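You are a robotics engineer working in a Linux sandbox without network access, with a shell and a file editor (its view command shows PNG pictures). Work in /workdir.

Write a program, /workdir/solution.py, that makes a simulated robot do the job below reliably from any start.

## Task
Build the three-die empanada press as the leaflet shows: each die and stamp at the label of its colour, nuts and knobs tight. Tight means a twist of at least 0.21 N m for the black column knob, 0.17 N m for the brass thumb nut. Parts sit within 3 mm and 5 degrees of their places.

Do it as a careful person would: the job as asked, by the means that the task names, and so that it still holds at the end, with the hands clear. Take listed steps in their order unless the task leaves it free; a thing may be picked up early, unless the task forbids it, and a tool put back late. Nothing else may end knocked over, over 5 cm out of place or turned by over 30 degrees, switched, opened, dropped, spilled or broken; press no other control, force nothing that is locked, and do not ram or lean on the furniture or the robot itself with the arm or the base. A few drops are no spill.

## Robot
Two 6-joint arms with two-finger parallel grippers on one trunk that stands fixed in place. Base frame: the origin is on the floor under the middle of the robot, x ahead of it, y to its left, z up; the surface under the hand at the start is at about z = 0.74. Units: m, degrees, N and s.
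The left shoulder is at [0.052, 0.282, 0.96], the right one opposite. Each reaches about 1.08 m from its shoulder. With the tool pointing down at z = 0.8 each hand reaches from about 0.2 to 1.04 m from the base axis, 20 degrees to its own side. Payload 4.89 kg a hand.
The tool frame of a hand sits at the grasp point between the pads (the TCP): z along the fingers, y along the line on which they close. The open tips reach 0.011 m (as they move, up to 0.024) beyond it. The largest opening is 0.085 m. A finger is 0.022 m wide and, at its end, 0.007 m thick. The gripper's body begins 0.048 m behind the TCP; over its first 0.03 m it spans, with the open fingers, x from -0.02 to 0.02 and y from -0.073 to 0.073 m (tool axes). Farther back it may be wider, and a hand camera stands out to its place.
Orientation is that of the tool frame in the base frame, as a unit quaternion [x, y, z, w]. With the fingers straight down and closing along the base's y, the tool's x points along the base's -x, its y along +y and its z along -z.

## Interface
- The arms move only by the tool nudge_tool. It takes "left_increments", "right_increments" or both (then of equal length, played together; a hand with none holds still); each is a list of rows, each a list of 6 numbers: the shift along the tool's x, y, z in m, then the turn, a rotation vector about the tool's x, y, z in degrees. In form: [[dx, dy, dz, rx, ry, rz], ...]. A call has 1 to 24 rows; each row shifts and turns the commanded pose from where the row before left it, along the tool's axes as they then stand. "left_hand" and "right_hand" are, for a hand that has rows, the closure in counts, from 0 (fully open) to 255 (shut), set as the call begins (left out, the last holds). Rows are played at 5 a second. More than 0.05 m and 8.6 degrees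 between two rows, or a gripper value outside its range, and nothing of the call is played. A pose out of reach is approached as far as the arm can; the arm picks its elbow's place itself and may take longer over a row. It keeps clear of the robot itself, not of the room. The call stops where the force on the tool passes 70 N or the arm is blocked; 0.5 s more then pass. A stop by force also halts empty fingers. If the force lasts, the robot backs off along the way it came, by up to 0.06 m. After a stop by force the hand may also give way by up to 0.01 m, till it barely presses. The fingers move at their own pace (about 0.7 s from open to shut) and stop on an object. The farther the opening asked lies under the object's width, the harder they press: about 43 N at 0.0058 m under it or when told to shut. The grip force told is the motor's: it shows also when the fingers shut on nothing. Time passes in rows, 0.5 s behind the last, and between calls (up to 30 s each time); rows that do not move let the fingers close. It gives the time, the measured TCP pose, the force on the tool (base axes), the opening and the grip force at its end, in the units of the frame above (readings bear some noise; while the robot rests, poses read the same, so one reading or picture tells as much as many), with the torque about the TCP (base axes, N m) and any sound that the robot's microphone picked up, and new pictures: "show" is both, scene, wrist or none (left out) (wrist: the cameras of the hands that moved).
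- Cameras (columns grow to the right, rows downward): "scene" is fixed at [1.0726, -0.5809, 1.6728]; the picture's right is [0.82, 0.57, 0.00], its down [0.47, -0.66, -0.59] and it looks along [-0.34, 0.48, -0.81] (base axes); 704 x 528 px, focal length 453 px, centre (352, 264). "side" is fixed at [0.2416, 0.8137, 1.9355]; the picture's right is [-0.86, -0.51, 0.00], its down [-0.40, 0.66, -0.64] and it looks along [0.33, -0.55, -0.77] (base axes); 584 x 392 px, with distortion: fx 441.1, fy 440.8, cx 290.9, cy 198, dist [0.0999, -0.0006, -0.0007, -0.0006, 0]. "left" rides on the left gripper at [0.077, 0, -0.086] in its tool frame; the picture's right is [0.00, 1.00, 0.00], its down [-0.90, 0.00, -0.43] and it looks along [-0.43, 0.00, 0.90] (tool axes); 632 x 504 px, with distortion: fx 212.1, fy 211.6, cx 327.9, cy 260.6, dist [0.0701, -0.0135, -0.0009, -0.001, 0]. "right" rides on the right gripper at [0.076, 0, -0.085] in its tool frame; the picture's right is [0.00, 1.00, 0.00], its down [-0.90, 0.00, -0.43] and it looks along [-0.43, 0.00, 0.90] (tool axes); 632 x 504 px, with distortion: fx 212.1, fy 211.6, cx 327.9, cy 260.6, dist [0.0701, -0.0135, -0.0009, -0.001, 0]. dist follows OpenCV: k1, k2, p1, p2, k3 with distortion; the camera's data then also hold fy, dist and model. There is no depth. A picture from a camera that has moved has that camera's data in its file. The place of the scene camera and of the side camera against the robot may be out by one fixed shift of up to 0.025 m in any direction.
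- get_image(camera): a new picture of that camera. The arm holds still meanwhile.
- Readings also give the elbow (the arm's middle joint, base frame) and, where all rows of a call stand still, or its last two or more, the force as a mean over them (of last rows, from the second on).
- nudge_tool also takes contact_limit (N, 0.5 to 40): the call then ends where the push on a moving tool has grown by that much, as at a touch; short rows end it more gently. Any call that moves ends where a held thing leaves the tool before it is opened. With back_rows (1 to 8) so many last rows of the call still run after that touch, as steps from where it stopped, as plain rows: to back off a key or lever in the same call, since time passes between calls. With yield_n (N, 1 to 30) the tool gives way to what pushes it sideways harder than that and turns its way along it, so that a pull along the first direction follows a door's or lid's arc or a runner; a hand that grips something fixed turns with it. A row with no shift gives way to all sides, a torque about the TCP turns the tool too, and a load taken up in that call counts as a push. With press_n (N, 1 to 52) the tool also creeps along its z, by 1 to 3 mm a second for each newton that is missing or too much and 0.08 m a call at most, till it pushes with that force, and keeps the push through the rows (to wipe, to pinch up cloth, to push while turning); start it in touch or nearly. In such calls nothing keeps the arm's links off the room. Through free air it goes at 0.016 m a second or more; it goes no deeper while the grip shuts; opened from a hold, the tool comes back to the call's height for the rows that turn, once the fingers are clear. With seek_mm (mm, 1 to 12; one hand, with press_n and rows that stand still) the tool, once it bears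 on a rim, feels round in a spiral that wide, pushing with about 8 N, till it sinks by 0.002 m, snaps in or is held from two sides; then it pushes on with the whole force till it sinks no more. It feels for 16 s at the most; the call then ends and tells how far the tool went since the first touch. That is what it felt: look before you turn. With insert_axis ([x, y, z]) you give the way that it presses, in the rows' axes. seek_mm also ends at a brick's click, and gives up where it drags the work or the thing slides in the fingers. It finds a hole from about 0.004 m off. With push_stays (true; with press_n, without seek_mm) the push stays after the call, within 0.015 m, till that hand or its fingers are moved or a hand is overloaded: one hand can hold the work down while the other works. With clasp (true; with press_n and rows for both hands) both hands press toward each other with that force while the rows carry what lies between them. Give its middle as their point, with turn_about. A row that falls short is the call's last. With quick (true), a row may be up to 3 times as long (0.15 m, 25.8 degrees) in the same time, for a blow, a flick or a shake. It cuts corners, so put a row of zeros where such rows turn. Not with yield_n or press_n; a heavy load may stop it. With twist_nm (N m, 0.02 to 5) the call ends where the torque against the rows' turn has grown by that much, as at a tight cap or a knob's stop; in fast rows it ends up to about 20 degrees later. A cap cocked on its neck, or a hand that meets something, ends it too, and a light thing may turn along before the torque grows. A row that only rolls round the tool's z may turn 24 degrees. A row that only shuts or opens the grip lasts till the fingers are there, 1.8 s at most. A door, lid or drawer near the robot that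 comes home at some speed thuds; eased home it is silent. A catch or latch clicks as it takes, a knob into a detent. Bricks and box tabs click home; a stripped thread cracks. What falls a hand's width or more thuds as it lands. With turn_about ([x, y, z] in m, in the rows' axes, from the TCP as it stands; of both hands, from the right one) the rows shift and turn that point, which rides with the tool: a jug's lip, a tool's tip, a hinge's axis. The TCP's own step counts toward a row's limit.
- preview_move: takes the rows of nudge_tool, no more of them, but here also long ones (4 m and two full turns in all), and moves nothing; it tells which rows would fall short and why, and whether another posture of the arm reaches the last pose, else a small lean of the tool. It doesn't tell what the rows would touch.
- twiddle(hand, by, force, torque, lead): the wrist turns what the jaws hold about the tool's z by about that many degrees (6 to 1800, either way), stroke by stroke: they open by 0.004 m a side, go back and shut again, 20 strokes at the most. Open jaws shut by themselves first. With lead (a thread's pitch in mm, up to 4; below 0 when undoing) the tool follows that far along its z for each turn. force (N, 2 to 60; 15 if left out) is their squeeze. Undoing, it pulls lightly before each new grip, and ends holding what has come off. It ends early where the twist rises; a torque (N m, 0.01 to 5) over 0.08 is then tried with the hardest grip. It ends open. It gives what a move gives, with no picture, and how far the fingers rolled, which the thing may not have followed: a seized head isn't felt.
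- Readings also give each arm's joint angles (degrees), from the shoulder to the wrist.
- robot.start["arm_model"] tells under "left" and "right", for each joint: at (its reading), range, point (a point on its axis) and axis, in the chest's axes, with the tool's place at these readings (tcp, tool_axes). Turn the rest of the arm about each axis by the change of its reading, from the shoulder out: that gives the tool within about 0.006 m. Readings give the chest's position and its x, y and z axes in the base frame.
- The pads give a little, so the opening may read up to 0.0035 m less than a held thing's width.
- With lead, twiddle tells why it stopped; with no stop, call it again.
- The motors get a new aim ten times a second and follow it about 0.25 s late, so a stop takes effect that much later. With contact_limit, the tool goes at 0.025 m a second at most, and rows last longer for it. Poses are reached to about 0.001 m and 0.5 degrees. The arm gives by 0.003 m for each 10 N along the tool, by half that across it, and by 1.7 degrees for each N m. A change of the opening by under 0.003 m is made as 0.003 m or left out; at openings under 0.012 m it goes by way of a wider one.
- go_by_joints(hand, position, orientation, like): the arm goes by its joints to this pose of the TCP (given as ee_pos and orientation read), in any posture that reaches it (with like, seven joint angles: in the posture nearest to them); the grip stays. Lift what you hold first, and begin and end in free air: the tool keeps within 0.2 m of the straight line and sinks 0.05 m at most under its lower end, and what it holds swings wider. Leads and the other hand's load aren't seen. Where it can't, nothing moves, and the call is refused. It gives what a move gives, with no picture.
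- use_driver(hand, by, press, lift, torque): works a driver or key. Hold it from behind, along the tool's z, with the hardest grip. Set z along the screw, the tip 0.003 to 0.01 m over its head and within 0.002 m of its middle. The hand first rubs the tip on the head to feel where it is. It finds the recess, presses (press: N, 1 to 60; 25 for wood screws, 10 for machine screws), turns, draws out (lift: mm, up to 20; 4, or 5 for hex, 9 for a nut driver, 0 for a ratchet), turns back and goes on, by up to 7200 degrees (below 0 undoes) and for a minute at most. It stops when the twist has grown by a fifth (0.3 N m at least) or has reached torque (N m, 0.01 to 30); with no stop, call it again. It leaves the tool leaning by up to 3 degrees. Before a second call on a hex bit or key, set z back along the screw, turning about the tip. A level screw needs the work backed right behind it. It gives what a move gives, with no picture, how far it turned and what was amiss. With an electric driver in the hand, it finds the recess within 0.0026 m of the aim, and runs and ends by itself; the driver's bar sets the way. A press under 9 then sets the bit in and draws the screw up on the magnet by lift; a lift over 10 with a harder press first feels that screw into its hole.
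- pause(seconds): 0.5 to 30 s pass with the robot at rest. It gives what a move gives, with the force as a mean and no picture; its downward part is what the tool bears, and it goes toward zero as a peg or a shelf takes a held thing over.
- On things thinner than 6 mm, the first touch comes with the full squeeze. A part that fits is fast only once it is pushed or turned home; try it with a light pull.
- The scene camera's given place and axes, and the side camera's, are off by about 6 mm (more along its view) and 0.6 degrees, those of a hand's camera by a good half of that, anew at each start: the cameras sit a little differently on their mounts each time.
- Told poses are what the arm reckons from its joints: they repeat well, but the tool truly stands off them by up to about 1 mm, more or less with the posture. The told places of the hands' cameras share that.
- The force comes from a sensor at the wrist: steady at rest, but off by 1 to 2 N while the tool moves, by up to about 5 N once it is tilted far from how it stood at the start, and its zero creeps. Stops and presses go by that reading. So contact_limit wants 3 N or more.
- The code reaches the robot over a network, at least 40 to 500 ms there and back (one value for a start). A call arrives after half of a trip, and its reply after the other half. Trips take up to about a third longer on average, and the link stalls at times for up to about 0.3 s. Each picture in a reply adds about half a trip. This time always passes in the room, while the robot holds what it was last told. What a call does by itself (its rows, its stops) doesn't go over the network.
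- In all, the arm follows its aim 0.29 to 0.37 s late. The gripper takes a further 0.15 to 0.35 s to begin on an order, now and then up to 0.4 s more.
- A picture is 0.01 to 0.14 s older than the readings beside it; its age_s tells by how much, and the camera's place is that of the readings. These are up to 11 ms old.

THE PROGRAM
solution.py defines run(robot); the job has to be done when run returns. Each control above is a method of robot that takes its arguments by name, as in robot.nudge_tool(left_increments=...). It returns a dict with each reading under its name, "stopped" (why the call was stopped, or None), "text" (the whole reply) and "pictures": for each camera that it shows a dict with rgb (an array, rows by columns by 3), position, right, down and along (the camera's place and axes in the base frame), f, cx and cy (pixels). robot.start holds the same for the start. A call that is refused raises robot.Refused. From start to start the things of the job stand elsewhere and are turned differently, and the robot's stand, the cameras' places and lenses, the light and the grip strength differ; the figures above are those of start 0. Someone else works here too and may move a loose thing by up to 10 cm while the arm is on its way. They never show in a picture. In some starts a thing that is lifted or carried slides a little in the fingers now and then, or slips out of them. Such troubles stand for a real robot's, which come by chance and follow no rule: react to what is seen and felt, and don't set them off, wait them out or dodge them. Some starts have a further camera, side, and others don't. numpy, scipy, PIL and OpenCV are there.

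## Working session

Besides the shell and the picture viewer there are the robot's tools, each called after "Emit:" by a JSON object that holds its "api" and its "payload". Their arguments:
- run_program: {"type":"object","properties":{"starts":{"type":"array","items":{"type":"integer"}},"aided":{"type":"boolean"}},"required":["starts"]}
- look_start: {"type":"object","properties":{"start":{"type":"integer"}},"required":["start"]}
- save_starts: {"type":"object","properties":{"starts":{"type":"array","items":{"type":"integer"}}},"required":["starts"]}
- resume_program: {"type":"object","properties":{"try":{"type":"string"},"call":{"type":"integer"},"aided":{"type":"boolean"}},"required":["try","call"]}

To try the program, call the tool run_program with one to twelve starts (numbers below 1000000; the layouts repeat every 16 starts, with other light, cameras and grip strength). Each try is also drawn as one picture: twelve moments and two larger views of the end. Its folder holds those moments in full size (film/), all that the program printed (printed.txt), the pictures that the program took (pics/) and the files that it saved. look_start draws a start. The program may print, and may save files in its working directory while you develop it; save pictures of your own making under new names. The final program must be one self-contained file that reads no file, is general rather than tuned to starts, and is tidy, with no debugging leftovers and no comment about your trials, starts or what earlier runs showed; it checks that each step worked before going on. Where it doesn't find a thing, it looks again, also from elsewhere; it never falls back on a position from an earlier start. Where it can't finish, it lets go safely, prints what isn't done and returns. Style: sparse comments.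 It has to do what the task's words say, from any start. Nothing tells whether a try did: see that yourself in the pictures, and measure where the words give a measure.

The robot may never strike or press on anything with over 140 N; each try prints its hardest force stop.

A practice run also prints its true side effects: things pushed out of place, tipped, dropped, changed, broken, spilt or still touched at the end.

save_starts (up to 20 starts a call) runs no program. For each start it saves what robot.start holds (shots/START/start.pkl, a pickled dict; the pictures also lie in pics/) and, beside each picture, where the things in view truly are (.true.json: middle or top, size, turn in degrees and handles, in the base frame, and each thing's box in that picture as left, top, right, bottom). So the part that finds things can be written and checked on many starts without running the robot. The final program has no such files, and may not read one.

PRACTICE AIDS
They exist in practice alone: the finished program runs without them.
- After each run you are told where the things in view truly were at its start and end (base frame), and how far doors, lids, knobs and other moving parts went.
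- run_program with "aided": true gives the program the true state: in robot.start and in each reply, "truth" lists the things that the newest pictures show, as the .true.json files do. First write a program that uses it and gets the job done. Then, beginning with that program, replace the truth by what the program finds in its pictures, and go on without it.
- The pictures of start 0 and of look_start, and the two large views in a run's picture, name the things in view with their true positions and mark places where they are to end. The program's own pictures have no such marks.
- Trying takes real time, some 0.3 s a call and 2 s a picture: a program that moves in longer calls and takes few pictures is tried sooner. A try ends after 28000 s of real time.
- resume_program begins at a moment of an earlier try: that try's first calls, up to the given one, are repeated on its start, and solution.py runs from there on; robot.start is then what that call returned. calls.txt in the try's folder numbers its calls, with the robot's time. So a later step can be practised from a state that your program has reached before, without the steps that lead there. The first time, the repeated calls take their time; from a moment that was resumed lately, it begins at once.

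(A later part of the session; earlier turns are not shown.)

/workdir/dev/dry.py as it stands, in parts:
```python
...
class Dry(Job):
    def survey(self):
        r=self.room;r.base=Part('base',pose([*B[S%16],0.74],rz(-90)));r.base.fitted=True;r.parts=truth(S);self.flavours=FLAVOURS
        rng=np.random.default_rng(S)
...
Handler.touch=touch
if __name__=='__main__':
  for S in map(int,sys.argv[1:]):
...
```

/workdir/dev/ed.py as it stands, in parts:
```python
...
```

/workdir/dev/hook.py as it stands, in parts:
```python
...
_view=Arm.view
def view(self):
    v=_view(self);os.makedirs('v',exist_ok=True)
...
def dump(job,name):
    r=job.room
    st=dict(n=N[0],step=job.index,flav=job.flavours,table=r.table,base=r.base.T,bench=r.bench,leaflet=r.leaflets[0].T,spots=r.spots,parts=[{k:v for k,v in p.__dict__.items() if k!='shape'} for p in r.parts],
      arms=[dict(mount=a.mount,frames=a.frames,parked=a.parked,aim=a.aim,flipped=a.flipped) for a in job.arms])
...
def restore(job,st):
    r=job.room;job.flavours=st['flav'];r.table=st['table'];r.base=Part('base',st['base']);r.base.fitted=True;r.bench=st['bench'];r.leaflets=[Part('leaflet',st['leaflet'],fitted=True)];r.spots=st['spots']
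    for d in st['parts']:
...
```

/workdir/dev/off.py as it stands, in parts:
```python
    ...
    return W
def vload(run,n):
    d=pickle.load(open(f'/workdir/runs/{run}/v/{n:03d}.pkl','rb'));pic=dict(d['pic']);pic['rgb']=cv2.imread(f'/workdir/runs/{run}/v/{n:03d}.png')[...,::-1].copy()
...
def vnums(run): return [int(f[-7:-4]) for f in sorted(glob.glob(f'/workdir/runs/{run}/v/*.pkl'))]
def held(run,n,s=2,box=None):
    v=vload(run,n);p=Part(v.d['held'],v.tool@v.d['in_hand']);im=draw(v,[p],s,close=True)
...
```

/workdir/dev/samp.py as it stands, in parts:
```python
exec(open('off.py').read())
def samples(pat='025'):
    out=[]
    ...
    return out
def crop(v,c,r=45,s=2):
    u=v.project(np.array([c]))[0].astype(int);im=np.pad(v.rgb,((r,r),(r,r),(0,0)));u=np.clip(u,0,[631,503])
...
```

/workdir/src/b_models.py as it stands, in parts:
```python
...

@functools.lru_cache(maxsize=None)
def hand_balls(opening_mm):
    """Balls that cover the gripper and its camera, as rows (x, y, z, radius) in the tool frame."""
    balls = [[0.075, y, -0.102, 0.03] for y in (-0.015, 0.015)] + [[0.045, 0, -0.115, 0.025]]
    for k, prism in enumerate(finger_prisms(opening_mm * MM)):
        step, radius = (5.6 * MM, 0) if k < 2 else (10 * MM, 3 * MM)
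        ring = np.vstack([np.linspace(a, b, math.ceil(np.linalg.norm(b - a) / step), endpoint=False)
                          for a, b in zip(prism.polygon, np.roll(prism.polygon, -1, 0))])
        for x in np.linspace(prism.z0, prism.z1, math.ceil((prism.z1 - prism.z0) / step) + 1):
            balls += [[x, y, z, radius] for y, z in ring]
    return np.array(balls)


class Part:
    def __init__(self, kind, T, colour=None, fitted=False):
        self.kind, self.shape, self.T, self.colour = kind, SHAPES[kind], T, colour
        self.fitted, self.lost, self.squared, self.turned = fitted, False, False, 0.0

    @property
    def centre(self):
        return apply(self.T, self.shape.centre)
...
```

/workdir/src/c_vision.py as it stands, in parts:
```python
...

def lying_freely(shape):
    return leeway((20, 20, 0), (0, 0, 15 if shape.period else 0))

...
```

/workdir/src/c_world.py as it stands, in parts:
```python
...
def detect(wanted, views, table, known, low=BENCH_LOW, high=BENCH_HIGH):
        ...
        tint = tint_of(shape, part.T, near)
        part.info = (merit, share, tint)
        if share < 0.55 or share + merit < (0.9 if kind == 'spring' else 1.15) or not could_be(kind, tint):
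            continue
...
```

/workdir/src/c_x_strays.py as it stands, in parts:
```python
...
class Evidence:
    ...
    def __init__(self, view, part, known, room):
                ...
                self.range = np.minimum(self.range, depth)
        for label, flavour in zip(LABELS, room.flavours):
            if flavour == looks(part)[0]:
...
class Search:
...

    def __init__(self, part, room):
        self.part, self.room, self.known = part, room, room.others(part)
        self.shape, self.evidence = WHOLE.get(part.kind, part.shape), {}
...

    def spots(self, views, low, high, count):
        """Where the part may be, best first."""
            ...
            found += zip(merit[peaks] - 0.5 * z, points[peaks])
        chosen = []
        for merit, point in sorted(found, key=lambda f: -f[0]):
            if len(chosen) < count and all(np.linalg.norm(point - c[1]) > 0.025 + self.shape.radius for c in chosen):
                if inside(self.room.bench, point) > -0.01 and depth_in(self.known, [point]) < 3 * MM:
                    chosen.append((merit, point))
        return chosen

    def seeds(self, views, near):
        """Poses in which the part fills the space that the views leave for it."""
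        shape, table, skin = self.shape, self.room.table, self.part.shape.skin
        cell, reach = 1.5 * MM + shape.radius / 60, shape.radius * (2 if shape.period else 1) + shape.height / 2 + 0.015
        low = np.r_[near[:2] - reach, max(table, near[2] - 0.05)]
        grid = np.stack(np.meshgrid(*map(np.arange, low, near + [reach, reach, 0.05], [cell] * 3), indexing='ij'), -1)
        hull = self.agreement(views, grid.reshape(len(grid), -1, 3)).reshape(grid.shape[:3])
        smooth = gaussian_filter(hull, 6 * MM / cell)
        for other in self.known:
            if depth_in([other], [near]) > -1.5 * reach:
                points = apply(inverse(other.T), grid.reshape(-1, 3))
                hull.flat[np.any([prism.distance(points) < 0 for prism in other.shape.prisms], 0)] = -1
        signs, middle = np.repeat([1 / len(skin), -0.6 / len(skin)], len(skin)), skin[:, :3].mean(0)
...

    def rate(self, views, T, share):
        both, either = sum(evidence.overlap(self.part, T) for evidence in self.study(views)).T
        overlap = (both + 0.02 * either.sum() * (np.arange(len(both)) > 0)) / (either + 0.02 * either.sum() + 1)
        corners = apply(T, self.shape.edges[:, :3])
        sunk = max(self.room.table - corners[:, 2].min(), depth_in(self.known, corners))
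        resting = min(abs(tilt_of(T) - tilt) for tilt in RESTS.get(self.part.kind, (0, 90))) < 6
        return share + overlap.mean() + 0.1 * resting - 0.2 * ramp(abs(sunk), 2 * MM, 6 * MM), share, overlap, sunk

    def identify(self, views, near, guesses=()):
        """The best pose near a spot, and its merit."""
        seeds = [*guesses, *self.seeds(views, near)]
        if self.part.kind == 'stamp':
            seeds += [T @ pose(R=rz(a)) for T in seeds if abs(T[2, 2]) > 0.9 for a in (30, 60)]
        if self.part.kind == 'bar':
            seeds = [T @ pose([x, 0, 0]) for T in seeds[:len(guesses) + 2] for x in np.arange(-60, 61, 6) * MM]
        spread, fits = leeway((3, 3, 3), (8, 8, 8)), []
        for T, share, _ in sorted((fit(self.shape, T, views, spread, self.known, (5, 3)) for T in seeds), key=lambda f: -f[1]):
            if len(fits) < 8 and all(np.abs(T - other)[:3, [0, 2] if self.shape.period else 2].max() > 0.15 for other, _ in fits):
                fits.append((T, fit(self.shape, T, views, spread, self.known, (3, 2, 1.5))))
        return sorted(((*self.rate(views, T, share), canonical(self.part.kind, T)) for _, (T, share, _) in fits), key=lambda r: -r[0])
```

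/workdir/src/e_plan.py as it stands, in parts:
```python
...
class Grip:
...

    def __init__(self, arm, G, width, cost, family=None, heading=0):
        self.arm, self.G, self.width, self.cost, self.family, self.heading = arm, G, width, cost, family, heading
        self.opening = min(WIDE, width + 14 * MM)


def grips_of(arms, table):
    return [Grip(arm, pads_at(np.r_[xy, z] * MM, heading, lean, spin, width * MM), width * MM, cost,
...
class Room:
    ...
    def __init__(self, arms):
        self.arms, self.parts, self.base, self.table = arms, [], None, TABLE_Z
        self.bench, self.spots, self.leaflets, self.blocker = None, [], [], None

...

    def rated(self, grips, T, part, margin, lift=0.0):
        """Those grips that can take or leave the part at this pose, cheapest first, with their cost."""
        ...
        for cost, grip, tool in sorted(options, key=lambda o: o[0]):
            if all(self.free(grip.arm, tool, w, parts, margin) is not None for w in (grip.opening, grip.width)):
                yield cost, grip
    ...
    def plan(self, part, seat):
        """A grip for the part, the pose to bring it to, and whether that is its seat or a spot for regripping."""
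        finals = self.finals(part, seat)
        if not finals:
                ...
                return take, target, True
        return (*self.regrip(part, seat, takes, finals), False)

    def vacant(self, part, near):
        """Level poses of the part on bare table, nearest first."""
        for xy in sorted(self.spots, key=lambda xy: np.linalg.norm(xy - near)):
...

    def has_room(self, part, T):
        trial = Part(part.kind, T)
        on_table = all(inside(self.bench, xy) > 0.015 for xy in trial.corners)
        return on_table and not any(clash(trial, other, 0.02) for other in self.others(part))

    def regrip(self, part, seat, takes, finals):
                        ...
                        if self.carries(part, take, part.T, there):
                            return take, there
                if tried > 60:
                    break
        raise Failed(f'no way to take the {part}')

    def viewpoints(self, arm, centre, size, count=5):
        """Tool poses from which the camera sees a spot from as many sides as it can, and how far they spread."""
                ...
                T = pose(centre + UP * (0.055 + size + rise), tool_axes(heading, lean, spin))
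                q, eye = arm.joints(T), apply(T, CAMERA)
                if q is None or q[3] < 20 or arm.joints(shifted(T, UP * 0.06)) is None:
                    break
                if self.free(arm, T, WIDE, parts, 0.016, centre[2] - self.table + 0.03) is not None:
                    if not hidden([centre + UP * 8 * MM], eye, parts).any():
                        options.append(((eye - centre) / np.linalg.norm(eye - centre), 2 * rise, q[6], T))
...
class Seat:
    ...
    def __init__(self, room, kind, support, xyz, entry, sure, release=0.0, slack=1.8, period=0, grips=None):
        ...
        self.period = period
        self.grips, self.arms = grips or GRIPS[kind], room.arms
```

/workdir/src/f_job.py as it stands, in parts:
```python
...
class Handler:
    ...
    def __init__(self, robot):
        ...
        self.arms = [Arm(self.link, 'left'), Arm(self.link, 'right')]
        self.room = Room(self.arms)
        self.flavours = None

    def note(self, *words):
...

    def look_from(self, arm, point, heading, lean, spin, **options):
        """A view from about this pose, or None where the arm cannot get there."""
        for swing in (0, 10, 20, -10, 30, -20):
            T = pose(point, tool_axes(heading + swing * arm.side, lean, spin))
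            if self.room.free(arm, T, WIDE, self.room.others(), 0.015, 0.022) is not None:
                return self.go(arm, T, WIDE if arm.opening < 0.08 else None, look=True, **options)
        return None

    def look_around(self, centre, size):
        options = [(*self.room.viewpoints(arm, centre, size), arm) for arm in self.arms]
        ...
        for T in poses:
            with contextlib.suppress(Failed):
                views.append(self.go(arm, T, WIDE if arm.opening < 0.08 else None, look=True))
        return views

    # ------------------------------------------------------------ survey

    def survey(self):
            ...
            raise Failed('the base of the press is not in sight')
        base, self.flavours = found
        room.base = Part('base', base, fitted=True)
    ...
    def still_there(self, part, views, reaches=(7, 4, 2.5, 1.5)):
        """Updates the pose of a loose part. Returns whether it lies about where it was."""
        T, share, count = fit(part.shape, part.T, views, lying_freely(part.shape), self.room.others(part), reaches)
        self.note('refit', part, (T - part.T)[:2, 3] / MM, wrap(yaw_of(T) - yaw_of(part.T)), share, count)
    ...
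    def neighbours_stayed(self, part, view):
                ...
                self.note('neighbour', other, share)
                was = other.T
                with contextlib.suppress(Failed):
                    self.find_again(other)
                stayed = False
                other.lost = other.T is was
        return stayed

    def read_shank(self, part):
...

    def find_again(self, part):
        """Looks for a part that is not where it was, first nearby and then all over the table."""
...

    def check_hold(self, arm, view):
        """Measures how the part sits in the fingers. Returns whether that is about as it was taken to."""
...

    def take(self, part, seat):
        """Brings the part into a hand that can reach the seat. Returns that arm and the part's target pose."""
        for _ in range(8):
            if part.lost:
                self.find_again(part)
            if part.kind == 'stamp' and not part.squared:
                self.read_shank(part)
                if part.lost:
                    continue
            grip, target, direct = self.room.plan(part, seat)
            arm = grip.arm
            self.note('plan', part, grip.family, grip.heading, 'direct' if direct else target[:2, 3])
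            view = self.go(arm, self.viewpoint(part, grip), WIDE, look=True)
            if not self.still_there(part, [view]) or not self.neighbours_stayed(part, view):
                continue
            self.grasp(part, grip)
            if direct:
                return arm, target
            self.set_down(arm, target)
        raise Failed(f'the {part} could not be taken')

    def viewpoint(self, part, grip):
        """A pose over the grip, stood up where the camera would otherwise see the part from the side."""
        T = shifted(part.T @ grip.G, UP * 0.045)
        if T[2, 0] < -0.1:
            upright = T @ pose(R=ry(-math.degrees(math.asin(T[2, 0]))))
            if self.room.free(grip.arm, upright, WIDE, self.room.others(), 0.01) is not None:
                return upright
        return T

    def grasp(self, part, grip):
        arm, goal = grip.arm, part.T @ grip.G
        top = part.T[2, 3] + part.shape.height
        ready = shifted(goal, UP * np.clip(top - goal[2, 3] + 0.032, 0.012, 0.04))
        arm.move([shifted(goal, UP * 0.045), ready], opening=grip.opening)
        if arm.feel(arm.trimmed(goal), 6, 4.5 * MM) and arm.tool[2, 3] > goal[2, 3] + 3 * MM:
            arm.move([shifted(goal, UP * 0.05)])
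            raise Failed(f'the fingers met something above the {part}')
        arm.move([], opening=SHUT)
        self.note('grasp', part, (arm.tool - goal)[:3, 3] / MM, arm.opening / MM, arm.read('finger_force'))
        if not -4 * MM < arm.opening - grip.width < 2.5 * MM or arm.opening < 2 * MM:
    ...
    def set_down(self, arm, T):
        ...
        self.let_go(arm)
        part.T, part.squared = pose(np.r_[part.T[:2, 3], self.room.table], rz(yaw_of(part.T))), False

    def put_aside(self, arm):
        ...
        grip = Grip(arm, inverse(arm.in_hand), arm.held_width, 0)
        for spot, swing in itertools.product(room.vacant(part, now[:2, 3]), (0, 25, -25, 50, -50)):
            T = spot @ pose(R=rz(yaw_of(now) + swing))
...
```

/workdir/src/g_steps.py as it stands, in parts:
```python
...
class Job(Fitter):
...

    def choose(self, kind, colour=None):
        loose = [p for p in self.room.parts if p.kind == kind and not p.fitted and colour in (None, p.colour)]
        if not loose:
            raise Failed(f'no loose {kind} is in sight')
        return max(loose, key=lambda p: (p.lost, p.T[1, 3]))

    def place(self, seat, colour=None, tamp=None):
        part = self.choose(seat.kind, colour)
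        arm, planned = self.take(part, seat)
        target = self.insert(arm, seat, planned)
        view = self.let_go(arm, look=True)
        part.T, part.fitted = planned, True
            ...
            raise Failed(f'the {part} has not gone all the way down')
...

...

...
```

```bash
cd /workdir; cp -r src /tmp/src_before_recovery; cat > /tmp/e.py <<'E'
exec(open('/workdir/dev/ed.py').read())
import re
for f in ('f_job','g_steps'):
    p='/workdir/src/%s.py'%f;s=open(p).read()
    s=s.replace("        self.flavours = None\n","").replace('base, self.flavours = found','base, room.flavours = found')
    s=s.replace('self.flavours','room.flavours' if f=='f_job' else 'self.room.flavours');open(p,'w').write(s)
sub('e_plan',"self.bench, self.spots, self.leaflets, self.blocker = None, [], [], None","self.bench, self.flavours, self.blocker, self.spots, self.leaflets = None, None, None, [], []")
sub('/workdir/dev/hook.py','flav=job.flavours','flav=r.flavours');sub('/workdir/dev/hook.py','job.flavours=st','r.flavours=st')
sub('/workdir/dev/dry.py','self.flavours=FLAVOURS','r.flavours=FLAVOURS')
cut('f_job','    def look_from(','    def look_around(','''    def look_from(self, arm, point, heading, lean, spin, **options):
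        """A view from about this pose, or None where the arm cannot get there."""
        for back, swing in itertools.product((0, 0.03), (0, 10, 20, -10, 30, -20)):
            T = pose(np.array(point) - [back, 0, 0], tool_axes(heading + swing * arm.side, lean, spin))
            if arm.reaches(T) and self.room.free(arm, T, WIDE, self.room.others(), 0.015, 0.022) is not None:
                return self.go(arm, T, WIDE if arm.opening < 0.08 else None, look=True, **options)
        return None

''')
sub('d_arm','''    def view(self):''','''    def reaches(self, T):
        """Whether the arm gets to this pose with its elbow still bent, and can rise from there."""
        q = self.joints(T)
        return q is not None and q[3] > 18 and self.joints(shifted(T, UP * 0.06)) is not None

    def view(self):''')
sub('e_plan','''                q, eye = arm.joints(T), apply(T, CAMERA)
                if q is None or q[3] < 20 or arm.joints(shifted(T, UP * 0.06)) is None:
                    break
                if self.free(arm, T, WIDE, parts, 0.016, centre[2] - self.table + 0.03) is not None:
''','''                if not arm.reaches(T):
                    break
                q, eye = self.free(arm, T, WIDE, parts, 0.016, centre[2] - self.table + 0.03), apply(T, CAMERA)
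                if q is not None:
''')
sub('e_plan','''def grips_of(arms, table):''','''@functools.lru_cache(maxsize=None)
def stray_grips(kind):
    """Grips from all round the closing line, as (G, width, cost, heading), for a part that may lie any way up."""
    body, grips = SHAPES[kind].prisms[kind == 'platen'], []
    heights = np.linspace(body.z0, body.z1, 21)
    for xy, _, width, headings in GRIPS[kind]:
        line = with_z(np.tile(xy, (len(heights), 1)) * MM, heights)
        for heading, lean in itertools.product(headings, np.arange(-180, 180, 7.5)):
            R = tool_axes(heading, lean, 0)
            for k, depth in itertools.product((10, 4, 16), (7, 3, 0)):
                tips = line[k] + depth * MM * R[:, 2]
                x, _, z = ((line - tips) @ R).T
                touching = np.mean((np.abs(x) < 10 * MM) & (z < -MM)) * (body.z1 - body.z0)
                if touching > 3 * MM:
                    cost = 1.5 * max(0, 1 - touching / 0.012) + (7 - depth) / 30 + 20 * abs(heights[k] - heights[10])
                    grips.append((pose(tips - tip_reach(width * MM) * R[:, 2], R), width * MM, cost, heading))
    return grips


def grips_of(arms, table):''')
sub('e_plan','''    def has_room(self, part, T):
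        trial = Part(part.kind, T)
        on_table = all(inside(self.bench, xy) > 0.015 for xy in trial.corners)
        return on_table and not any(clash(trial, other, 0.02) for other in self.others(part))
''','''    def has_room(self, part, T, margin=0.02):
        trial = Part(part.kind, T)
        on_table = all(inside(self.bench, xy) > 0.015 for xy in trial.corners)
        return on_table and not any(clash(trial, other, margin) for other in self.others(part))
''')
sub('e_plan','''    def viewpoints(self''','''    def astray(self, part):
        return tilt_of(part.T) > 1 or part.T[2, 3] > self.table + MM

    def laid(self, part, grip, tilt):
        """The part's pose at this tilt about the closing line, as near to a level top as the hand lets it come."""
        R = ry(tilt) @ rz(-grip.heading)
        up, balls = R[2] @ grip.G[:3], hand_balls(round(grip.width / MM))
        lowest = (part.shape.corners @ R[2]).min()
        drop = max(0.0, lowest + 1.5 * MM - (balls[:, :3] @ up[:3] + up[3] - balls[:, 3]).min())
        return pose(UP * (drop - lowest), R), drop

    def holds(self, part, T, tilt, margin, count):
        """Grips that can take the part at this pose and leave it at that tilt, each with the pose it is left in."""
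        grips, ends = [], {}
        for G, width, cost, heading in stray_grips(part.kind):
            _, slant, down = T[2, :3] @ G[:3, :3]
            if down < -0.55 and abs(slant) < 0.45 and (ry(tilt) @ rz(-heading))[2] @ G[:3, 2] < -0.55:
                end, drop = self.laid(part, Grip(None, G, width, 0, heading=heading), tilt)
                for arm in self.arms if drop < 6 * MM else ():
                    grips.append(Grip(arm, G, width, cost + abs(slant) + drop / (6 * MM), spare=min(4 * margin, 7 * MM)))
                    ends[grips[-1]] = end
        parts = self.others(part)
        clear = (grip for _, grip in self.rated(grips, T, part, margin, floor=MM)
                 if all(self.free(grip.arm, shifted(T @ grip.G, UP * z), grip.opening, parts, margin) is not None
                        for z in (0.015, 0.03, 0.045)))
        return [(grip, ends[grip]) for grip in itertools.islice(clear, count)]

    def righting(self, part):
        """A grip for a part that lies astray, and a pose on bare table that is upright or leads there."""
        near = np.array([min(part.T[0, 3], self.base.T[0, 3] - 0.17), part.T[1, 3]])
        for tilts, foresee in (((0,), False), ((90, -90), True), ((90, -90), False)):
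            for margin, tilt in itertools.product((3 * MM, 0.75 * MM), tilts):
                for grip, end in self.holds(part, part.T, tilt, margin, 6):
                    for T in itertools.islice(self.landings(part, grip, end, near), 25):
                        if (not foresee or self.holds(part, T, 0, 6 * MM, 1)) and self.carries(part, grip, part.T, T):
                            return grip, T
        raise Failed(f'no hand gets at the {part} as it lies')

    def landings(self, part, grip, end, near):
        for spot in itertools.islice((T for T in self.vacant(part, near) if self.has_room(part, T, 0.03)), 0, 60, 3):
            turns = [spot @ pose(R=rz(yaw)) @ end for yaw in range(0, 360, 30)]
            turns = [T for T in turns if grip.arm.reaches(T @ grip.G) and self.has_room(part, T, 0.025)]
            for T in sorted(turns, key=lambda T: -(T @ grip.G)[0, 2] + T[0, 2]):
                if list(self.rated([grip], T, part, 8 * MM)):
                    yield T

    def viewpoints(self''')
sub('e_plan','''    def __init__(self, arm, G, width, cost, family=None, heading=0):''','''    def __init__(self, arm, G, width, cost, family=None, heading=0, spare=7 * MM):''')
sub('e_plan','width + 14 * MM)','width + 2 * spare)')
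sub('e_plan','def rated(self, grips, T, part, margin, lift=0.0):','def rated(self, grips, T, part, margin, lift=0.0, floor=0.0):')
sub('e_plan','self.free(grip.arm, tool, w, parts, margin) is not None for w in','self.free(grip.arm, tool, w, parts, margin, floor) is not None for w in')
E
python3 /tmp/e.py; cd dev; cat > t_right.py <<'E'
exec(open('fake.py').read())
src=open('off.py').read();exec(src[src.index('def vload('):src.index('def held(')])
src=open('samp.py').read();exec(src[src.index('def samples('):src.index('def crop(')])
CFG={}
S=samples();ID=pickle.load(open('id.pkl','rb'))
def mk(s):
    st=state(s['run'],0);f=Fake(pickle.load(open('/workdir/shots/0/start.pkl','rb')));j=Job(f);r=j.room
    ps=vload(s['run'],s['first'][0]).parts
    r.table=st['table'];r.bench=st['bench'];r.spots=st['spots'];r.flavours=st['flav']
    r.base=[p for p in ps if p.kind=='base'][0];r.leaflets=[p for p in ps if p.kind=='leaflet'];r.parts=[p for p in ps if p.kind not in('base','leaflet')]
    return j,r
if __name__=='__main__':
  ks=sorted(ID) if len(sys.argv)<3 else list(map(int,sys.argv[2:]))
  for k in (ks[int(sys.argv[1])::2] if len(sys.argv)<3 else ks):
    s=S[k];j,r=mk(s);T=ID[k][0][-1];part=Part(s['kind'],T,s['colour']);r.parts.append(part);t0=time.time()
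    out='%d %s tilt %.0f z %.0f:'%(k,s['kind'],tilt_of(T),(part.corners[:,2].min()-r.table)/MM)
    if tilt_of(T)<5 and abs(T[2,3]-r.table)<0.004: continue
    try:
        for n in range(4):
            g,T=r.righting(part);a=part.T@g.G;b=T@g.G
            out+=' [%s %.0f>%.0f c%.1f o%.0f -> %.0f]'%(g.arm.name[0],180-tilt_of(a),180-tilt_of(b),g.cost,(g.opening-g.width)/MM,tilt_of(T))
            if tilt_of(T)<1: break
            part.T=canonical(part.kind,T)
            if part.kind=='stamp':
                part.T=pose(part.T[:3,3],rz(yaw_of(part.T@pose(R=ry(-90))))@ry(74))
            part.T=shifted(part.T,UP*(r.table-part.corners[:,2].min()))
    except Failed as e: out+=' FAIL'
    print(out,'%.0fs'%(time.time()-t0),flush=True)
E
ls -la /tmp/id*.pkl; cat t_id.sh
```

```text
-rw-r--r-- 1 agent agent 79098 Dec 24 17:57 /tmp/id0.pkl
-rw-r--r-- 1 agent agent 78938 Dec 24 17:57 /tmp/id1.pkl
export OMP_NUM_THREADS=1 OPENBLAS_NUM_THREADS=1; (python3 t_id.py 0 "$@" >/tmp/d1 2>&1 & python3 t_id.py 1 "$@" >/tmp/d2 2>&1; wait); cat /tmp/d1 /tmp/d2 | grep -v ^ok | sort -k2,2 -k1,1n; cat /tmp/d1 /tmp/d2 | grep ^ok | sort -k2,2 -k4,4n | awk '{a[$2]=a[$2]" "$4} END{for(k in a) print k,a[k]}'
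```

```bash
cd /workdir/dev; python3 -c "
import pickle
d={**pickle.load(open('/tmp/id0.pkl','rb')),**pickle.load(open('/tmp/id1.pkl','rb'))};pickle.dump(d,open('id.pkl','wb'));print(len(d))"
export OMP_NUM_THREADS=1 OPENBLAS_NUM_THREADS=1; (timeout 550 python3 t_right.py 0 >/tmp/d1 2>&1 & timeout 550 python3 t_right.py 1 >/tmp/d2 2>&1; wait); cat /tmp/d1 /tmp/d2 | sort -k2,2 -k1,1n
```

```text
82
6 knob tilt 47 z 12: [r 21>45 c0.4 o14 -> 0] 1s
10 knob tilt 179 z 0: [r 53>38 c0.9 o14 -> 90] [r 37>52 c0.0 o14 -> 0] 1s
14 knob tilt 179 z 0: [r 37>52 c0.9 o14 -> 90] [r 37>52 c0.0 o14 -> 0] 1s
18 knob tilt 178 z 19: [l 47>45 c1.0 o14 -> 90] [r 40>52 c1.6 o14 -> 0] 2s
32 knob tilt 90 z 0: [r 38>52 c0.0 o14 -> 0] 0s
43 knob tilt 89 z -0: [l 39>52 c0.9 o14 -> 0] 1s
47 knob tilt 90 z 1: [r 38>52 c0.0 o14 -> 0] 0s
55 knob tilt 180 z 1: [r 37>52 c0.9 o14 -> 90] [r 45>45 c0.0 o14 -> 0] 1s
63 knob tilt 88 z 18: [r 35>30 c0.9 o14 -> 90] [r 37>52 c0.0 o14 -> 0] 1s
70 knob tilt 90 z -0: [l 37>52 c0.3 o14 -> 0] 0s
78 knob tilt 90 z 19: [l 30>30 c0.0 o14 -> 90] [r 37>52 c0.0 o14 -> 0] 1s
3 nut tilt 179 z -0: [r 38>52 c1.8 o14 -> 90] [r 45>45 c0.4 o14 -> 0] 1s
11 nut tilt 50 z 20: [r 3>52 c0.1 o14 -> 0] 0s
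19 nut tilt 89 z 17: [r 8>8 c0.1 o14 -> 90] [r 45>45 c0.4 o14 -> 0] 1s
25 nut tilt 47 z 16: [r 13>52 c0.3 o14 -> 0] 0s
33 nut tilt 92 z 0: [l 2>0 c0.0 o14 -> 90] [l 37>52 c0.4 o14 -> 0] 0s
40 nut tilt 91 z -0: [r 38>52 c0.4 o14 -> 0] 1s
48 nut tilt 92 z 17: [r 40>52 c1.1 o14 -> 0] 1s
56 nut tilt 92 z 1: [r 40>52 c0.4 o14 -> 0] 1s
59 nut tilt 92 z -1: FAIL 4s
64 nut tilt 92 z 0: [r 40>52 c1.1 o14 -> 0] 1s
71 nut tilt 44 z 0: [r 22>30 c0.9 o14 -> 0] 1s
74 nut tilt 90 z 16: [l 15>15 c0.1 o14 -> 90] [l 37>52 c0.4 o14 -> 0] 1s
79 nut tilt 89 z 1: [r 37>52 c0.4 o14 -> 0] 0s
82 nut tilt 91 z 16: [r 54>37 c0.6 o6 -> 0] 1s
58 pad tilt 88 z -1: [l 52>37 c1.4 o14 -> 0] 0s
81 pad tilt 90 z -1: [l 15>7 c0.4 o6 -> 90] [l 37>52 c0.9 o14 -> 0] 1s
83 pad tilt 21 z 17: [l 25>45 c1.4 o6 -> 0] 1s
0 spring tilt 90 z -1: [l 38>37 c0.5 o14 -> 90] [l 37>52 c0.1 o14 -> 0] 1s
16 spring tilt 89 z -1: [l 37>52 c0.1 o14 -> 0] 0s
22 spring tilt 89 z -1: [l 36>52 c0.1 o14 -> 0] 0s
30 spring tilt 89 z -2: [l 44>45 c0.2 o14 -> 0] 0s
37 spring tilt 89 z 15: FAIL 1s
53 spring tilt 90 z 2: [l 40>37 c1.0 o14 -> 90] [r 37>52 c0.1 o14 -> 0] 1s
61 spring tilt 89 z -1: [l 37>52 c0.4 o6 -> 0] 1s
68 spring tilt 90 z -1: [l 37>52 c0.1 o14 -> 0] 0s
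76 spring tilt 89 z 17: [l 37>52 c0.4 o14 -> 0] 1s
1 stamp tilt 1 z 14: [l 14>15 c0.0 o14 -> 0] 1s
4 stamp tilt 75 z 0: [r 23>52 c0.0 o14 -> 0] 1s
12 stamp tilt 74 z 0: [r 22>52 c0.1 o14 -> 0] 1s
17 stamp tilt 179 z 1: [r 39>52 c1.4 o6 -> 90] [l 22>52 c0.0 o14 -> 0] 1s
20 stamp tilt 73 z 1: [r 21>52 c0.0 o14 -> 0] 0s
23 stamp tilt 74 z 0: [r 22>52 c0.0 o14 -> 0] 0s
26 stamp tilt 76 z -0: [r 23>52 c0.0 o14 -> 0] 0s
31 stamp tilt 83 z -0: [l 7>0 c0.1 o14 -> 90] [r 22>52 c0.0 o14 -> 0] 1s
34 stamp tilt 74 z 0: [r 21>52 c0.0 o14 -> 0] 0s
38 stamp tilt 73 z 18: [l 36>37 c0.0 o14 -> 0] 0s
41 stamp tilt 1 z 17: [r 38>37 c0.0 o14 -> 0] 1s
46 stamp tilt 74 z 1: [r 22>52 c0.0 o14 -> 0] 0s
49 stamp tilt 75 z 1: [r 26>52 c1.2 o6 -> 0] 1s
54 stamp tilt 178 z 1: [r 43>45 c1.1 o14 -> 90] [l 22>52 c0.0 o14 -> 0] 1s
62 stamp tilt 74 z 0: [r 22>52 c0.0 o14 -> 0] 0s
69 stamp tilt 178 z 0: FAIL 3s
72 stamp tilt 74 z -0: [r 22>52 c0.0 o14 -> 0] 0s
80 stamp tilt 74 z 1: [r 22>52 c0.0 o14 -> 0] 0s
```

```bash
cd /workdir/dev; cat > /tmp/s.py <<'E'
exec(open('samp.py').read())
S=samples();ID=pickle.load(open('id.pkl','rb'));ims=[]
for k in (59,37,69):
    s=S[k];T=ID[k][0][-1];c=apply(T,SHAPES[s['kind']].centre);print(k,c,T[:3,2].round(2),state(s['run'])['base'][:3,3])
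    vs=[vload(s['run'],n) for n in s['close']][:4]
    ims+=[crop(v,c,110,1.2) for v in vs]+[np.zeros((5,5,3),np.uint8)]*(4-len(vs))
save(grid(ims,4))
E
python3 /tmp/s.py
```

```text
59 [0.70353588 0.34962102 0.75052114] [ 0.56 -0.83 -0.04] [0.93062537 0.07989186 0.73929798]
37 [ 1.01688349 -0.08048905  0.76681935] [-0.38  0.92  0.01] [0.98064116 0.02852536 0.74019798]
69 [ 0.71359578 -0.17930585  0.75781275] [-0.   -0.03 -1.  ] [0.98045558 0.07892468 0.73989798]
```

View /tmp/m.png

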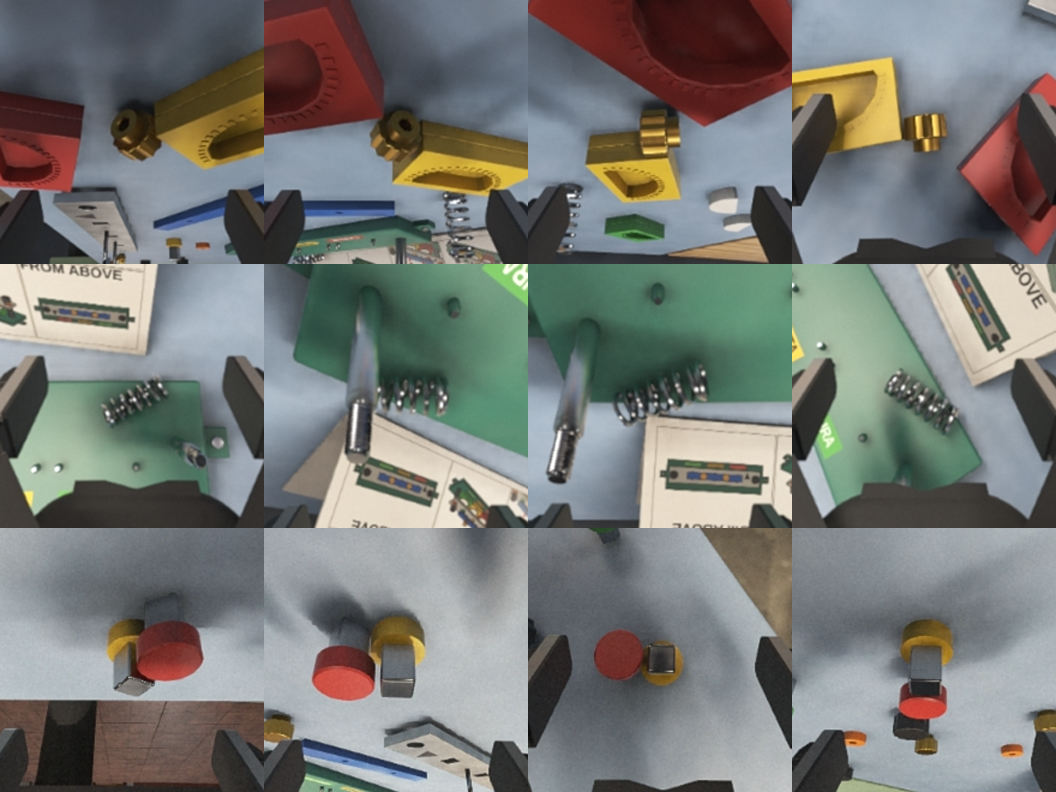

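```bash
cd /workdir/dev; grep -h "SAMPLE platen\|SAMPLE bar" ../runs/025_*/log.txt | cut -c1-170; grep -h inspect ../runs/023_*/log.txt ../runs/022_*/log.txt | awk '{k=$4; if(k=="red"||k=="green"||k=="yellow"){k=$5; $4=""}; print}' | python3 -c "
import sys,re,numpy as np,collections
D=collections.defaultdict(list)
for l in sys.stdin:
    m=re.search(r'inspect\s+(\w+) \[(.*)\] (\S+) (\S+) (\S+) (\d+)',l);D[m[1]].append([*map(float,m[2].split()),float(m[3]),float(m[5])])
for k,v in D.items():
    v=np.array(v);print(k,len(v),'min',v.min(0).round(1),'med',np.median(v,0).round(1),'max',v.max(0).round(1))
"; grep -h "platen" ../runs/023_start{17,20,26,28}/log.txt | grep "hold\|TROUB" | head -20
```

```text
153 540 SAMPLE bar near -13 moved 1 [0.775, -0.037, 0.745] [0.196, 0.024, 0.01] -85.00 0 5
153 523 SAMPLE platen base 0 moved 1 [0.683, 0.08, 0.763] [0.32, 0.054, 0.047] -84.00 0 5
156 532 SAMPLE bar any -18 moved 1 [0.911, -0.207, 0.745] [0.196, 0.024, 0.01] -74.00 0 5
die 30 min [-1.5 -0.7 -1.2  0.   0.8] med [ 0.2 -0.1 -0.3  0.6  0.9] max [1.1 0.6 1.3 3.3 1. ]
pad 27 min [-0.9 -1.1 -1.7  0.   1. ] med [-0.  -0.  -0.1  0.3  1. ] max [1.4 1.  0.9 1.1 1. ]
spring 17 min [-1.4 -2.3 -2.8  0.5  0.6] med [ 0.9 -0.3 -0.6  1.4  0.8] max [2.5 2.4 1.2 3.7 0.9]
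platen 7 min [-0.2 -0.3 -0.   0.1  0.7] med [0.2 0.  0.6 0.3 0.7] max [0.4 0.5 1.  0.6 0.8]
collar 14 min [-0.  -0.6 -2.7  0.2  0.9] med [ 0.  -0.1 -1.4  0.6  0.9] max [ 0.5  0.7 -0.4  0.9  1. ]
knob 12 min [-0.2 -0.4 -3.8  0.1  0.2] med [ 0.4 -0.1 -1.7  0.4  0.8] max [0.8 0.5 0.9 1.4 0.9]
stamp 15 min [-0.5 -0.6 -1.7  0.1  0.9] med [-0.1 -0.1 -0.4  0.4  1. ] max [0.3 0.4 0.1 0.7 1. ]
bar 4 min [ 0.1 -0.5 -0.2  0.1  0.9] med [0.3 0.2 0.1 0.4 0.9] max [0.5 0.2 0.9 0.7 0.9]
nut 12 min [-1.4 -0.8 -2.1  0.4  0.7] med [ 0.  -0.1 -1.4  1.1  0.8] max [ 0.6  0.6 -0.6  2.6  0.9]
147 499 hold platen [0.34 -0.88 0.12] [0.07 0.24 0.16] 0.72 0.72 214
138 463 hold platen [0.6 0.2 1.1] [0.42 0.09 0.41] 0.73 0.73 207
```

```bash
cd /workdir; cat > /tmp/e.py <<'E'
exec(open('/workdir/dev/ed.py').read())
sub('c_vision','''def lying_freely(shape):
    return leeway((20, 20, 0), (0, 0, 15 if shape.period else 0))''','''def lying_freely(part):
    return leeway((20, 20, 0), (0, 0, 15 if part.shape.period or abs(part.T[2, 2]) < 0.98 else 0))''')
sub('c_world','lying_freely(shape)','lying_freely(part)')
sub('c_world',"        part.info = (merit, share, tint)\n","")
sub('f_job','lying_freely(part.shape)','lying_freely(part)')
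# ---- search
sub('c_x_strays','''    def __init__(self, part, room):
        self.part, self.room, self.known = part, room, room.others(part)''','''    def __init__(self, part, room, seat):
        self.part, self.room, self.seat, self.known = part, room, seat, room.others(part)''')
sub('c_x_strays','''    def spots(self, views, low, high, count):''','''    def leads(self, views, low, high):
        """Spots that are worth a closer look, each with poses that the part may have there."""
        part = self.part
        for other in detect({part.kind: STOCK[part.kind]}, views, self.room.table, self.known, low, high):
            if other.colour == part.colour:
                yield other.centre, [other.T]
        if self.seat and apart(part.T, self.seat.T) < 0.03:
            yield apply(self.seat.T, part.shape.centre), []
        if part.kind != 'platen':
            yield from ((point, []) for point in self.spots(views, low, high, 3))
        yield np.r_[part.centre[:2], self.room.table + 0.03], []

    def spots(self, views, low, high, count):''')
cut('c_x_strays','        chosen = []\n        for merit, point in sorted(found','    def seeds(','''        chosen = []
        for _, point in sorted(found, key=lambda f: -f[0]):
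            if len(chosen) < count and all(np.linalg.norm(point - c) > 0.025 + self.shape.radius for c in chosen):
                if inside(self.room.bench, point) > -0.01 and depth_in(self.known, [point]) < 3 * MM:
                    chosen.append(point)
        return chosen

    def level_seeds(self, views, near):
        """Poses around those at which the top face, laid level at some height, matches best."""
        shape, places = self.shape, []
        for z in self.room.table + np.arange(0, 0.11, 0.008):
            plane = Plane(views, z + shape.top, near[:2] - 0.26, near[:2] + 0.26)
            gate = np.linalg.norm(np.indices(plane.seen.shape) * Plane.CELL - 0.26, axis=0) < 0.07
            places += [(merit, pose([x, y, z], rz(yaw))) for x, y, yaw, merit in plane.match(shape, gate, 1)]
        tilts = [np.eye(3), rx(15), rx(-15), *map(ry, (4, -4, 9, -9))]
        return [T @ pose(R=tilt @ rz(turn)) for _, T in sorted(places, key=lambda p: -p[0])[:5]
                for tilt in tilts for turn in (0, 180)]

''')
cut('c_x_strays','    def rate(',None,'''    def rate(self, views, T, share):
        if self.part.kind == 'platen':
            return 2 * share
        both, either = sum(evidence.overlap(self.part, T) for evidence in self.study(views)).T
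        doubt = 0.02 * either.sum()
        overlap = (both + doubt * (np.arange(len(both)) > 0)) / (either + doubt + 1)
        points = apply(T, self.shape.edges[:, :3])
        sunk = max(self.room.table - points[:, 2].min(), depth_in(self.known, points))
        unsupported = 0 if self.seat and self.seat.holds(T) else ramp(abs(sunk), 2 * MM, 6 * MM)
        resting = min(abs(tilt_of(T) - tilt) for tilt in RESTS.get(self.part.kind, (0, 90))) < 6
        return share + overlap.mean() + 0.1 * resting - 0.2 * unsupported

    def identify(self, views, near, guesses):
        """The merit of the pose that fits best near a spot, and that pose."""
        kind, shape = self.part.kind, self.shape
        if self.seat and np.linalg.norm(self.seat.T[:2, 3] - near[:2]) < 0.03:
            guesses = [*guesses, self.seat.T, shifted(self.seat.T, UP * 6 * MM)]
        seeds = [*guesses, *(self.level_seeds if kind == 'platen' else self.seeds)(views, near)]
        if kind == 'stamp':
            seeds += [T @ pose(R=rz(a)) for T in seeds if abs(T[2, 2]) > 0.9 for a in (30, 60)]
        if kind == 'bar':
            seeds = [T @ pose([x, 0, 0]) for T in seeds[:len(guesses) + 2] for x in np.arange(-60, 61, 6) * MM]
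        spread, axes, starts = leeway((3, 3, 3), (8, 8, 8)), [0, 2] if shape.period else [2], []
        rough = [fit(shape, T, views, spread, self.known, (5, 3)) for T in seeds]
        for T, _, _ in sorted(rough, key=lambda f: -f[1]):
            if len(starts) < 8 and all(np.abs(T - other)[:3, axes].max() > 0.15 for other in starts):
                starts.append(T)
        fits = [fit(shape, T, views, spread, self.known, (3, 2, 1.5)) for T in starts]
        return max(((self.rate(views, T, share), canonical(kind, T)) for T, share, _ in fits),
                   key=lambda r: r[0], default=(0, None))
''')
# ---- planning
cut('e_plan','    def righting(','    def viewpoints(','''    def righting(self, part):
        """A grip for a part that lies astray, and a pose on bare table that is upright or leads there."""
        near = np.array([min(part.T[0, 3], self.base.T[0, 3] - 0.17), part.T[1, 3]])
        spots = [T for T in self.vacant(near) if self.has_room(part, T, 0.045, 'collar')]
        for tilts, foresee in (((0,), False), ((90, -90), True), ((90, -90), False)):
            for margin, tilt in itertools.product((3 * MM, 0.75 * MM), tilts):
                for grip, end in self.holds(part, part.T, tilt, margin, 6):
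                    for T in itertools.islice(self.landings(part, grip, end, spots), 25):
                        if (not foresee or self.holds(part, T, 0, 6 * MM, 1)) and self.carries(part, grip, part.T, T):
                            return grip, T
        return None

    def landings(self, part, grip, end, spots):
        for spot in spots[:240:3]:
            turns = [spot @ pose(R=rz(yaw)) @ end for yaw in range(0, 360, 30)]
            for T in sorted(turns, key=lambda T: T[0, 2] - (T @ grip.G)[0, 2]):
                if grip.arm.reaches(T @ grip.G) and self.has_room(part, T) and any(self.rated([grip], T, part, 8 * MM)):
                    yield T

''')
sub('e_plan','def vacant(self, part, near):','def vacant(self, near):')
sub('e_plan','"""Level poses of the part on bare table, nearest first."""','"""Level poses all over the table, nearest first."""')
sub('e_plan','self.vacant(part, near)','self.vacant(near)');sub('f_job','room.vacant(part, now','room.vacant(now')
sub('e_plan','''    def has_room(self, part, T, margin=0.02):
        trial = Part(part.kind, T)''','''    def has_room(self, part, T, margin=0.02, kind=None):
        trial = Part(kind or part.kind, T)''')
sub('e_plan','''        return (*self.regrip(part, seat, takes, finals), False)''','''        return self.regrip(part, seat, takes, finals) if takes else None''')
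sub('e_plan','''                            return take, there
                if tried > 60:
                    break
        raise Failed(f'no way to take the {part}')''','''                            return take, there, False
            if tried > 60:
                break
        return None''')
sub('e_plan','''        """A grip for the part, the pose to bring it to, and whether that is its seat or a spot for regripping."""''','''        """A grip for the part, the pose to bring it to, and whether that is its seat or a spot for regripping.
        None where the part is hemmed in."""''')
sub('e_plan','''        self.grips, self.arms = grips or GRIPS[kind], room.arms
''','''        self.grips, self.arms = grips or GRIPS[kind], room.arms

    def holds(self, T):
        """Whether a part at this pose is in the seat, or so nearly that a push will bring it home."""
        off = inverse(self.T) @ T
        square = not SHAPES[self.kind].period or abs(wrap(yaw_of(off), self.period)) < 6
        high = min(4.5 * MM, 2.5 * MM + self.release)
        return square and apart(T, self.T) < 4.5 * MM and tilt_of(off) < 6 and -9 * MM < off[2, 3] < high
''')
# ---- handler
sub('f_job','''        self.room = Room(self.arms)
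''','''        self.room = Room(self.arms)
        self.handled = None
''')
cut('f_job','    def find_again(','    def check_hold(','''    def find_again(self, part, seat=None):
        """Looks for a part that is not where it was, first nearby and then all over the table."""
        part.lost, part.squared = True, False
        search, best = Search(part, self.room, seat), (0.9, None, None)
        for near, guesses, views in self.closer_looks(part, search):
            merit, T = search.identify(views, near, guesses)
            self.note('identify', part, near / MM, len(views), merit, *(() if T is None else (T[:3, 3] / MM, tilt_of(T))))
            if merit > best[0]:
                best = merit, T, views
            if merit > 1.12:
                break
        _, T, views = best
        if T is None:
            raise Failed(f'the {part} is not in sight')
        part.T, part.lost = T, False
        if tilt_of(T) < 6 and part.corners[:, 2].min() < self.room.table + 4 * MM:
            level = pose(np.r_[part.centre[:2], self.room.table], rz(yaw_of(T)))
            if part.corners[:, 2].max() < self.room.table + part.shape.height + 4 * MM:
                part.T = fit(part.shape, level, views, lying_freely(Part(part.kind, level)), search.known)[0]

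    def closer_looks(self, part, search):
        """Follows up one lead after another. Gives its spot, its likely poses and views from all round it."""
        last, views, tried = part.centre[:2], [], []
        sides = sorted(self.arms, key=lambda a: -a.side * last[1])
        nearby = [(sides[0], np.clip(last[0] - 0.16, 0.55, 0.82), last[1] + dy) for dy in (0, 0.13, -0.13)]
        far = [(arm, x, 0.03 + y * arm.side) for arm in sides
               for x, y in ((0.6, 0.12), (0.6, 0.48), (0.85, 0.42), (0.85, 0.12))]
        for stands, low, high in ((nearby, last - 0.25, last + 0.25), (far, BENCH_LOW, BENCH_HIGH)):
            for arm, x, y in stands:
                with contextlib.suppress(Failed):
                    views += filter(None, [self.look_from(arm, [x, y, 0.96], 10 * arm.side, 25, 180)])
            for near, guesses in search.leads(list(views), low, high) if views else ():
                if all(np.linalg.norm(near - spot) > 0.015 for spot in tried):
                    tried.append(near)
                    close = self.look_around(near, part.shape.radius / 2 if part.shape.radius > 0.06 else 0)
                    views += close[::2]
                    if len(close) > 1:
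                        yield near, guesses, close

''')
cut('f_job','    def take(','    def viewpoint(','''    def take(self, part, seat):
        """Brings the part into a hand that can reach the seat. Returns that arm and the part's target pose;
        there is no arm where the part has fallen into its seat."""
        if self.handled and self.handled.lost and self.handled is not part:
            with contextlib.suppress(Failed):
                self.find_again(self.handled)
        for _ in range(14):
            self.handled = part
            if part.lost:
                self.find_again(part, seat)
            if seat.holds(part.T):
                return None, seat.T
            if part.kind == 'stamp' and not part.squared and not self.room.astray(part):
                self.read_shank(part)
                continue
            plan = None if self.room.astray(part) else self.room.plan(part, seat)
            if plan is None:
                self.set_right(part)
                continue
            grip, target, direct = plan
            self.note('plan', part, grip.family, grip.heading, 'direct' if direct else target[:2, 3])
            if self.pick(part, grip):
                if direct:
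                    return grip.arm, target
                self.set_down(grip.arm, target)
        raise Failed(f'the {part} could not be taken')

    def set_right(self, part):
        """One step towards having the part upright on bare table: it is moved, or else a loose part in the way."""
        neighbours = [p for p in self.room.others(part) if not p.fitted and clash(p, part, 0.045)]
        for one in [part] + sorted(neighbours, key=lambda p: -depth_in([p], [part.centre])):
            plan = self.room.righting(one)
            if plan:
                grip, T = plan
                self.note('right', one, tilt_of(one.T), grip.arm.name, grip.cost, 180 - tilt_of(one.T @ grip.G), T[:3, 3] / MM, tilt_of(T))
                if self.pick(one, grip):
                    self.set_down(grip.arm, T)
                if one.lost and one is not part:
                    self.find_again(one)
                return
        raise Failed(f'no hand gets at the {part} as it lies')

    def pick(self, part, grip):
        """Grasps the part, unless a last look shows that it or a neighbour has moved."""
        self.handled, T = part, self.viewpoint(part, grip)
        roomy = self.room.free(grip.arm, T, WIDE, self.room.others(), 5 * MM) is not None
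        view = self.go(grip.arm, T, WIDE if roomy else grip.opening, look=True)
        if self.still_there(part, [view]) and self.neighbours_stayed(part, view):
            self.grasp(part, grip)
        return grip.arm.held is part

''')
sub('f_job',"top = part.T[2, 3] + part.shape.height","top = part.corners[:, 2].max()")
sub('f_job','''        part.T, part.squared = pose(np.r_[part.T[:2, 3], self.room.table], rz(yaw_of(part.T))), False
''','''        part.squared, part.lost = False, tilt_of(T) > 1
        if not part.lost:
            part.T = pose(np.r_[part.T[:2, 3], self.room.table], rz(yaw_of(part.T)))
''')
sub('f_job','''                was = other.T
                with contextlib.suppress(Failed):
                    self.find_again(other)
                stayed = False
                other.lost = other.T is was
''','''                stayed = False
                with contextlib.suppress(Failed):
                    self.find_again(other)
''')
# ---- steps
cut('g_steps','    def choose(','    def die(','''    def choose(self, kind, colour=None):
        """A loose part of this kind; one that has not been seen yet counts as lost."""
        loose = [p for p in self.room.parts if p.kind == kind and not p.fitted and colour in (None, p.colour)]
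        if not loose:
            loose = [Part(kind, shifted(self.room.base.T, [-0.17, 0, 0]), colour)]
            loose[0].lost = True
            self.room.parts += loose
        return max(loose, key=lambda p: (p is self.handled, not p.lost, p.T[1, 3]))

    def place(self, seat, colour=None, tamp=None):
        part = self.choose(seat.kind, colour)
        arm, planned = self.take(part, seat)
        if arm:
            target = self.insert(arm, seat, planned)
            view = self.let_go(arm, look=True)
        else:
            arm, view = self.arms[int(planned[1, 3] < 0)], None
            target = arm.frames[seat.support] @ seat.local
        part.T, part.fitted = planned, True
        if tamp and all(self.touch(arm, apply(target, np.array([tamp]) * MM), force=f) > 2.5 * MM for f in (6, 12)):
            part.fitted = False
            raise Failed(f'the {part} has not gone all the way down')
        self.confirm(arm, part, target, view)
        return part

''')
sub('g_steps','''            with contextlib.suppress(Failed):
                self.right_wrist(arm)
''','''            with contextlib.suppress(Failed):
                self.right_wrist(arm)
        if self.handled and not self.handled.fitted:
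            self.handled.lost = True
''')
sub('g_steps','for _ in range(5):','for _ in range(8):')
E
python3 /tmp/e.py; cd dev; sed -i 's/g,T=r.righting(part);/x=r.righting(part)\n            if not x: raise Failed\n            g,T=x;/' t_right.py; (timeout 550 python3 t_right.py 0 >/tmp/d1 2>&1 & timeout 550 python3 t_right.py 1 >/tmp/d2 2>&1; wait); cat /tmp/d1 /tmp/d2 | grep "FAIL\|rror\|[2-9]s$"
```

```text
0 spring tilt 90 z -1: [l 38>37 c0.5 o14 -> 90] [l 37>52 c1.3 o14 -> 0] 4s
18 knob tilt 178 z 19: [l 47>45 c1.0 o14 -> 90] [r 37>52 c0.0 o14 -> 0] 2s
59 nut tilt 92 z -1: FAIL 2s
3 nut tilt 179 z -0: [r 38>52 c1.8 o14 -> 90] [r 37>52 c0.4 o14 -> 0] 2s
17 stamp tilt 179 z 1: [r 39>52 c1.4 o6 -> 90] [l 22>52 c0.0 o14 -> 0] 2s
31 stamp tilt 83 z -0: [l 7>0 c0.1 o14 -> 90] [r 22>52 c0.0 o14 -> 0] 2s
37 spring tilt 89 z 15: FAIL 1s
53 spring tilt 90 z 2: [l 40>37 c1.0 o14 -> 90] [r 37>52 c0.1 o14 -> 0] 2s
63 knob tilt 88 z 18: [r 35>30 c0.9 o14 -> 90] [r 37>52 c0.0 o14 -> 0] 2s
69 stamp tilt 178 z 0: FAIL 2s
81 pad tilt 90 z -1: [l 15>7 c0.4 o6 -> 90] [l 37>52 c0.9 o14 -> 0] 2s
```

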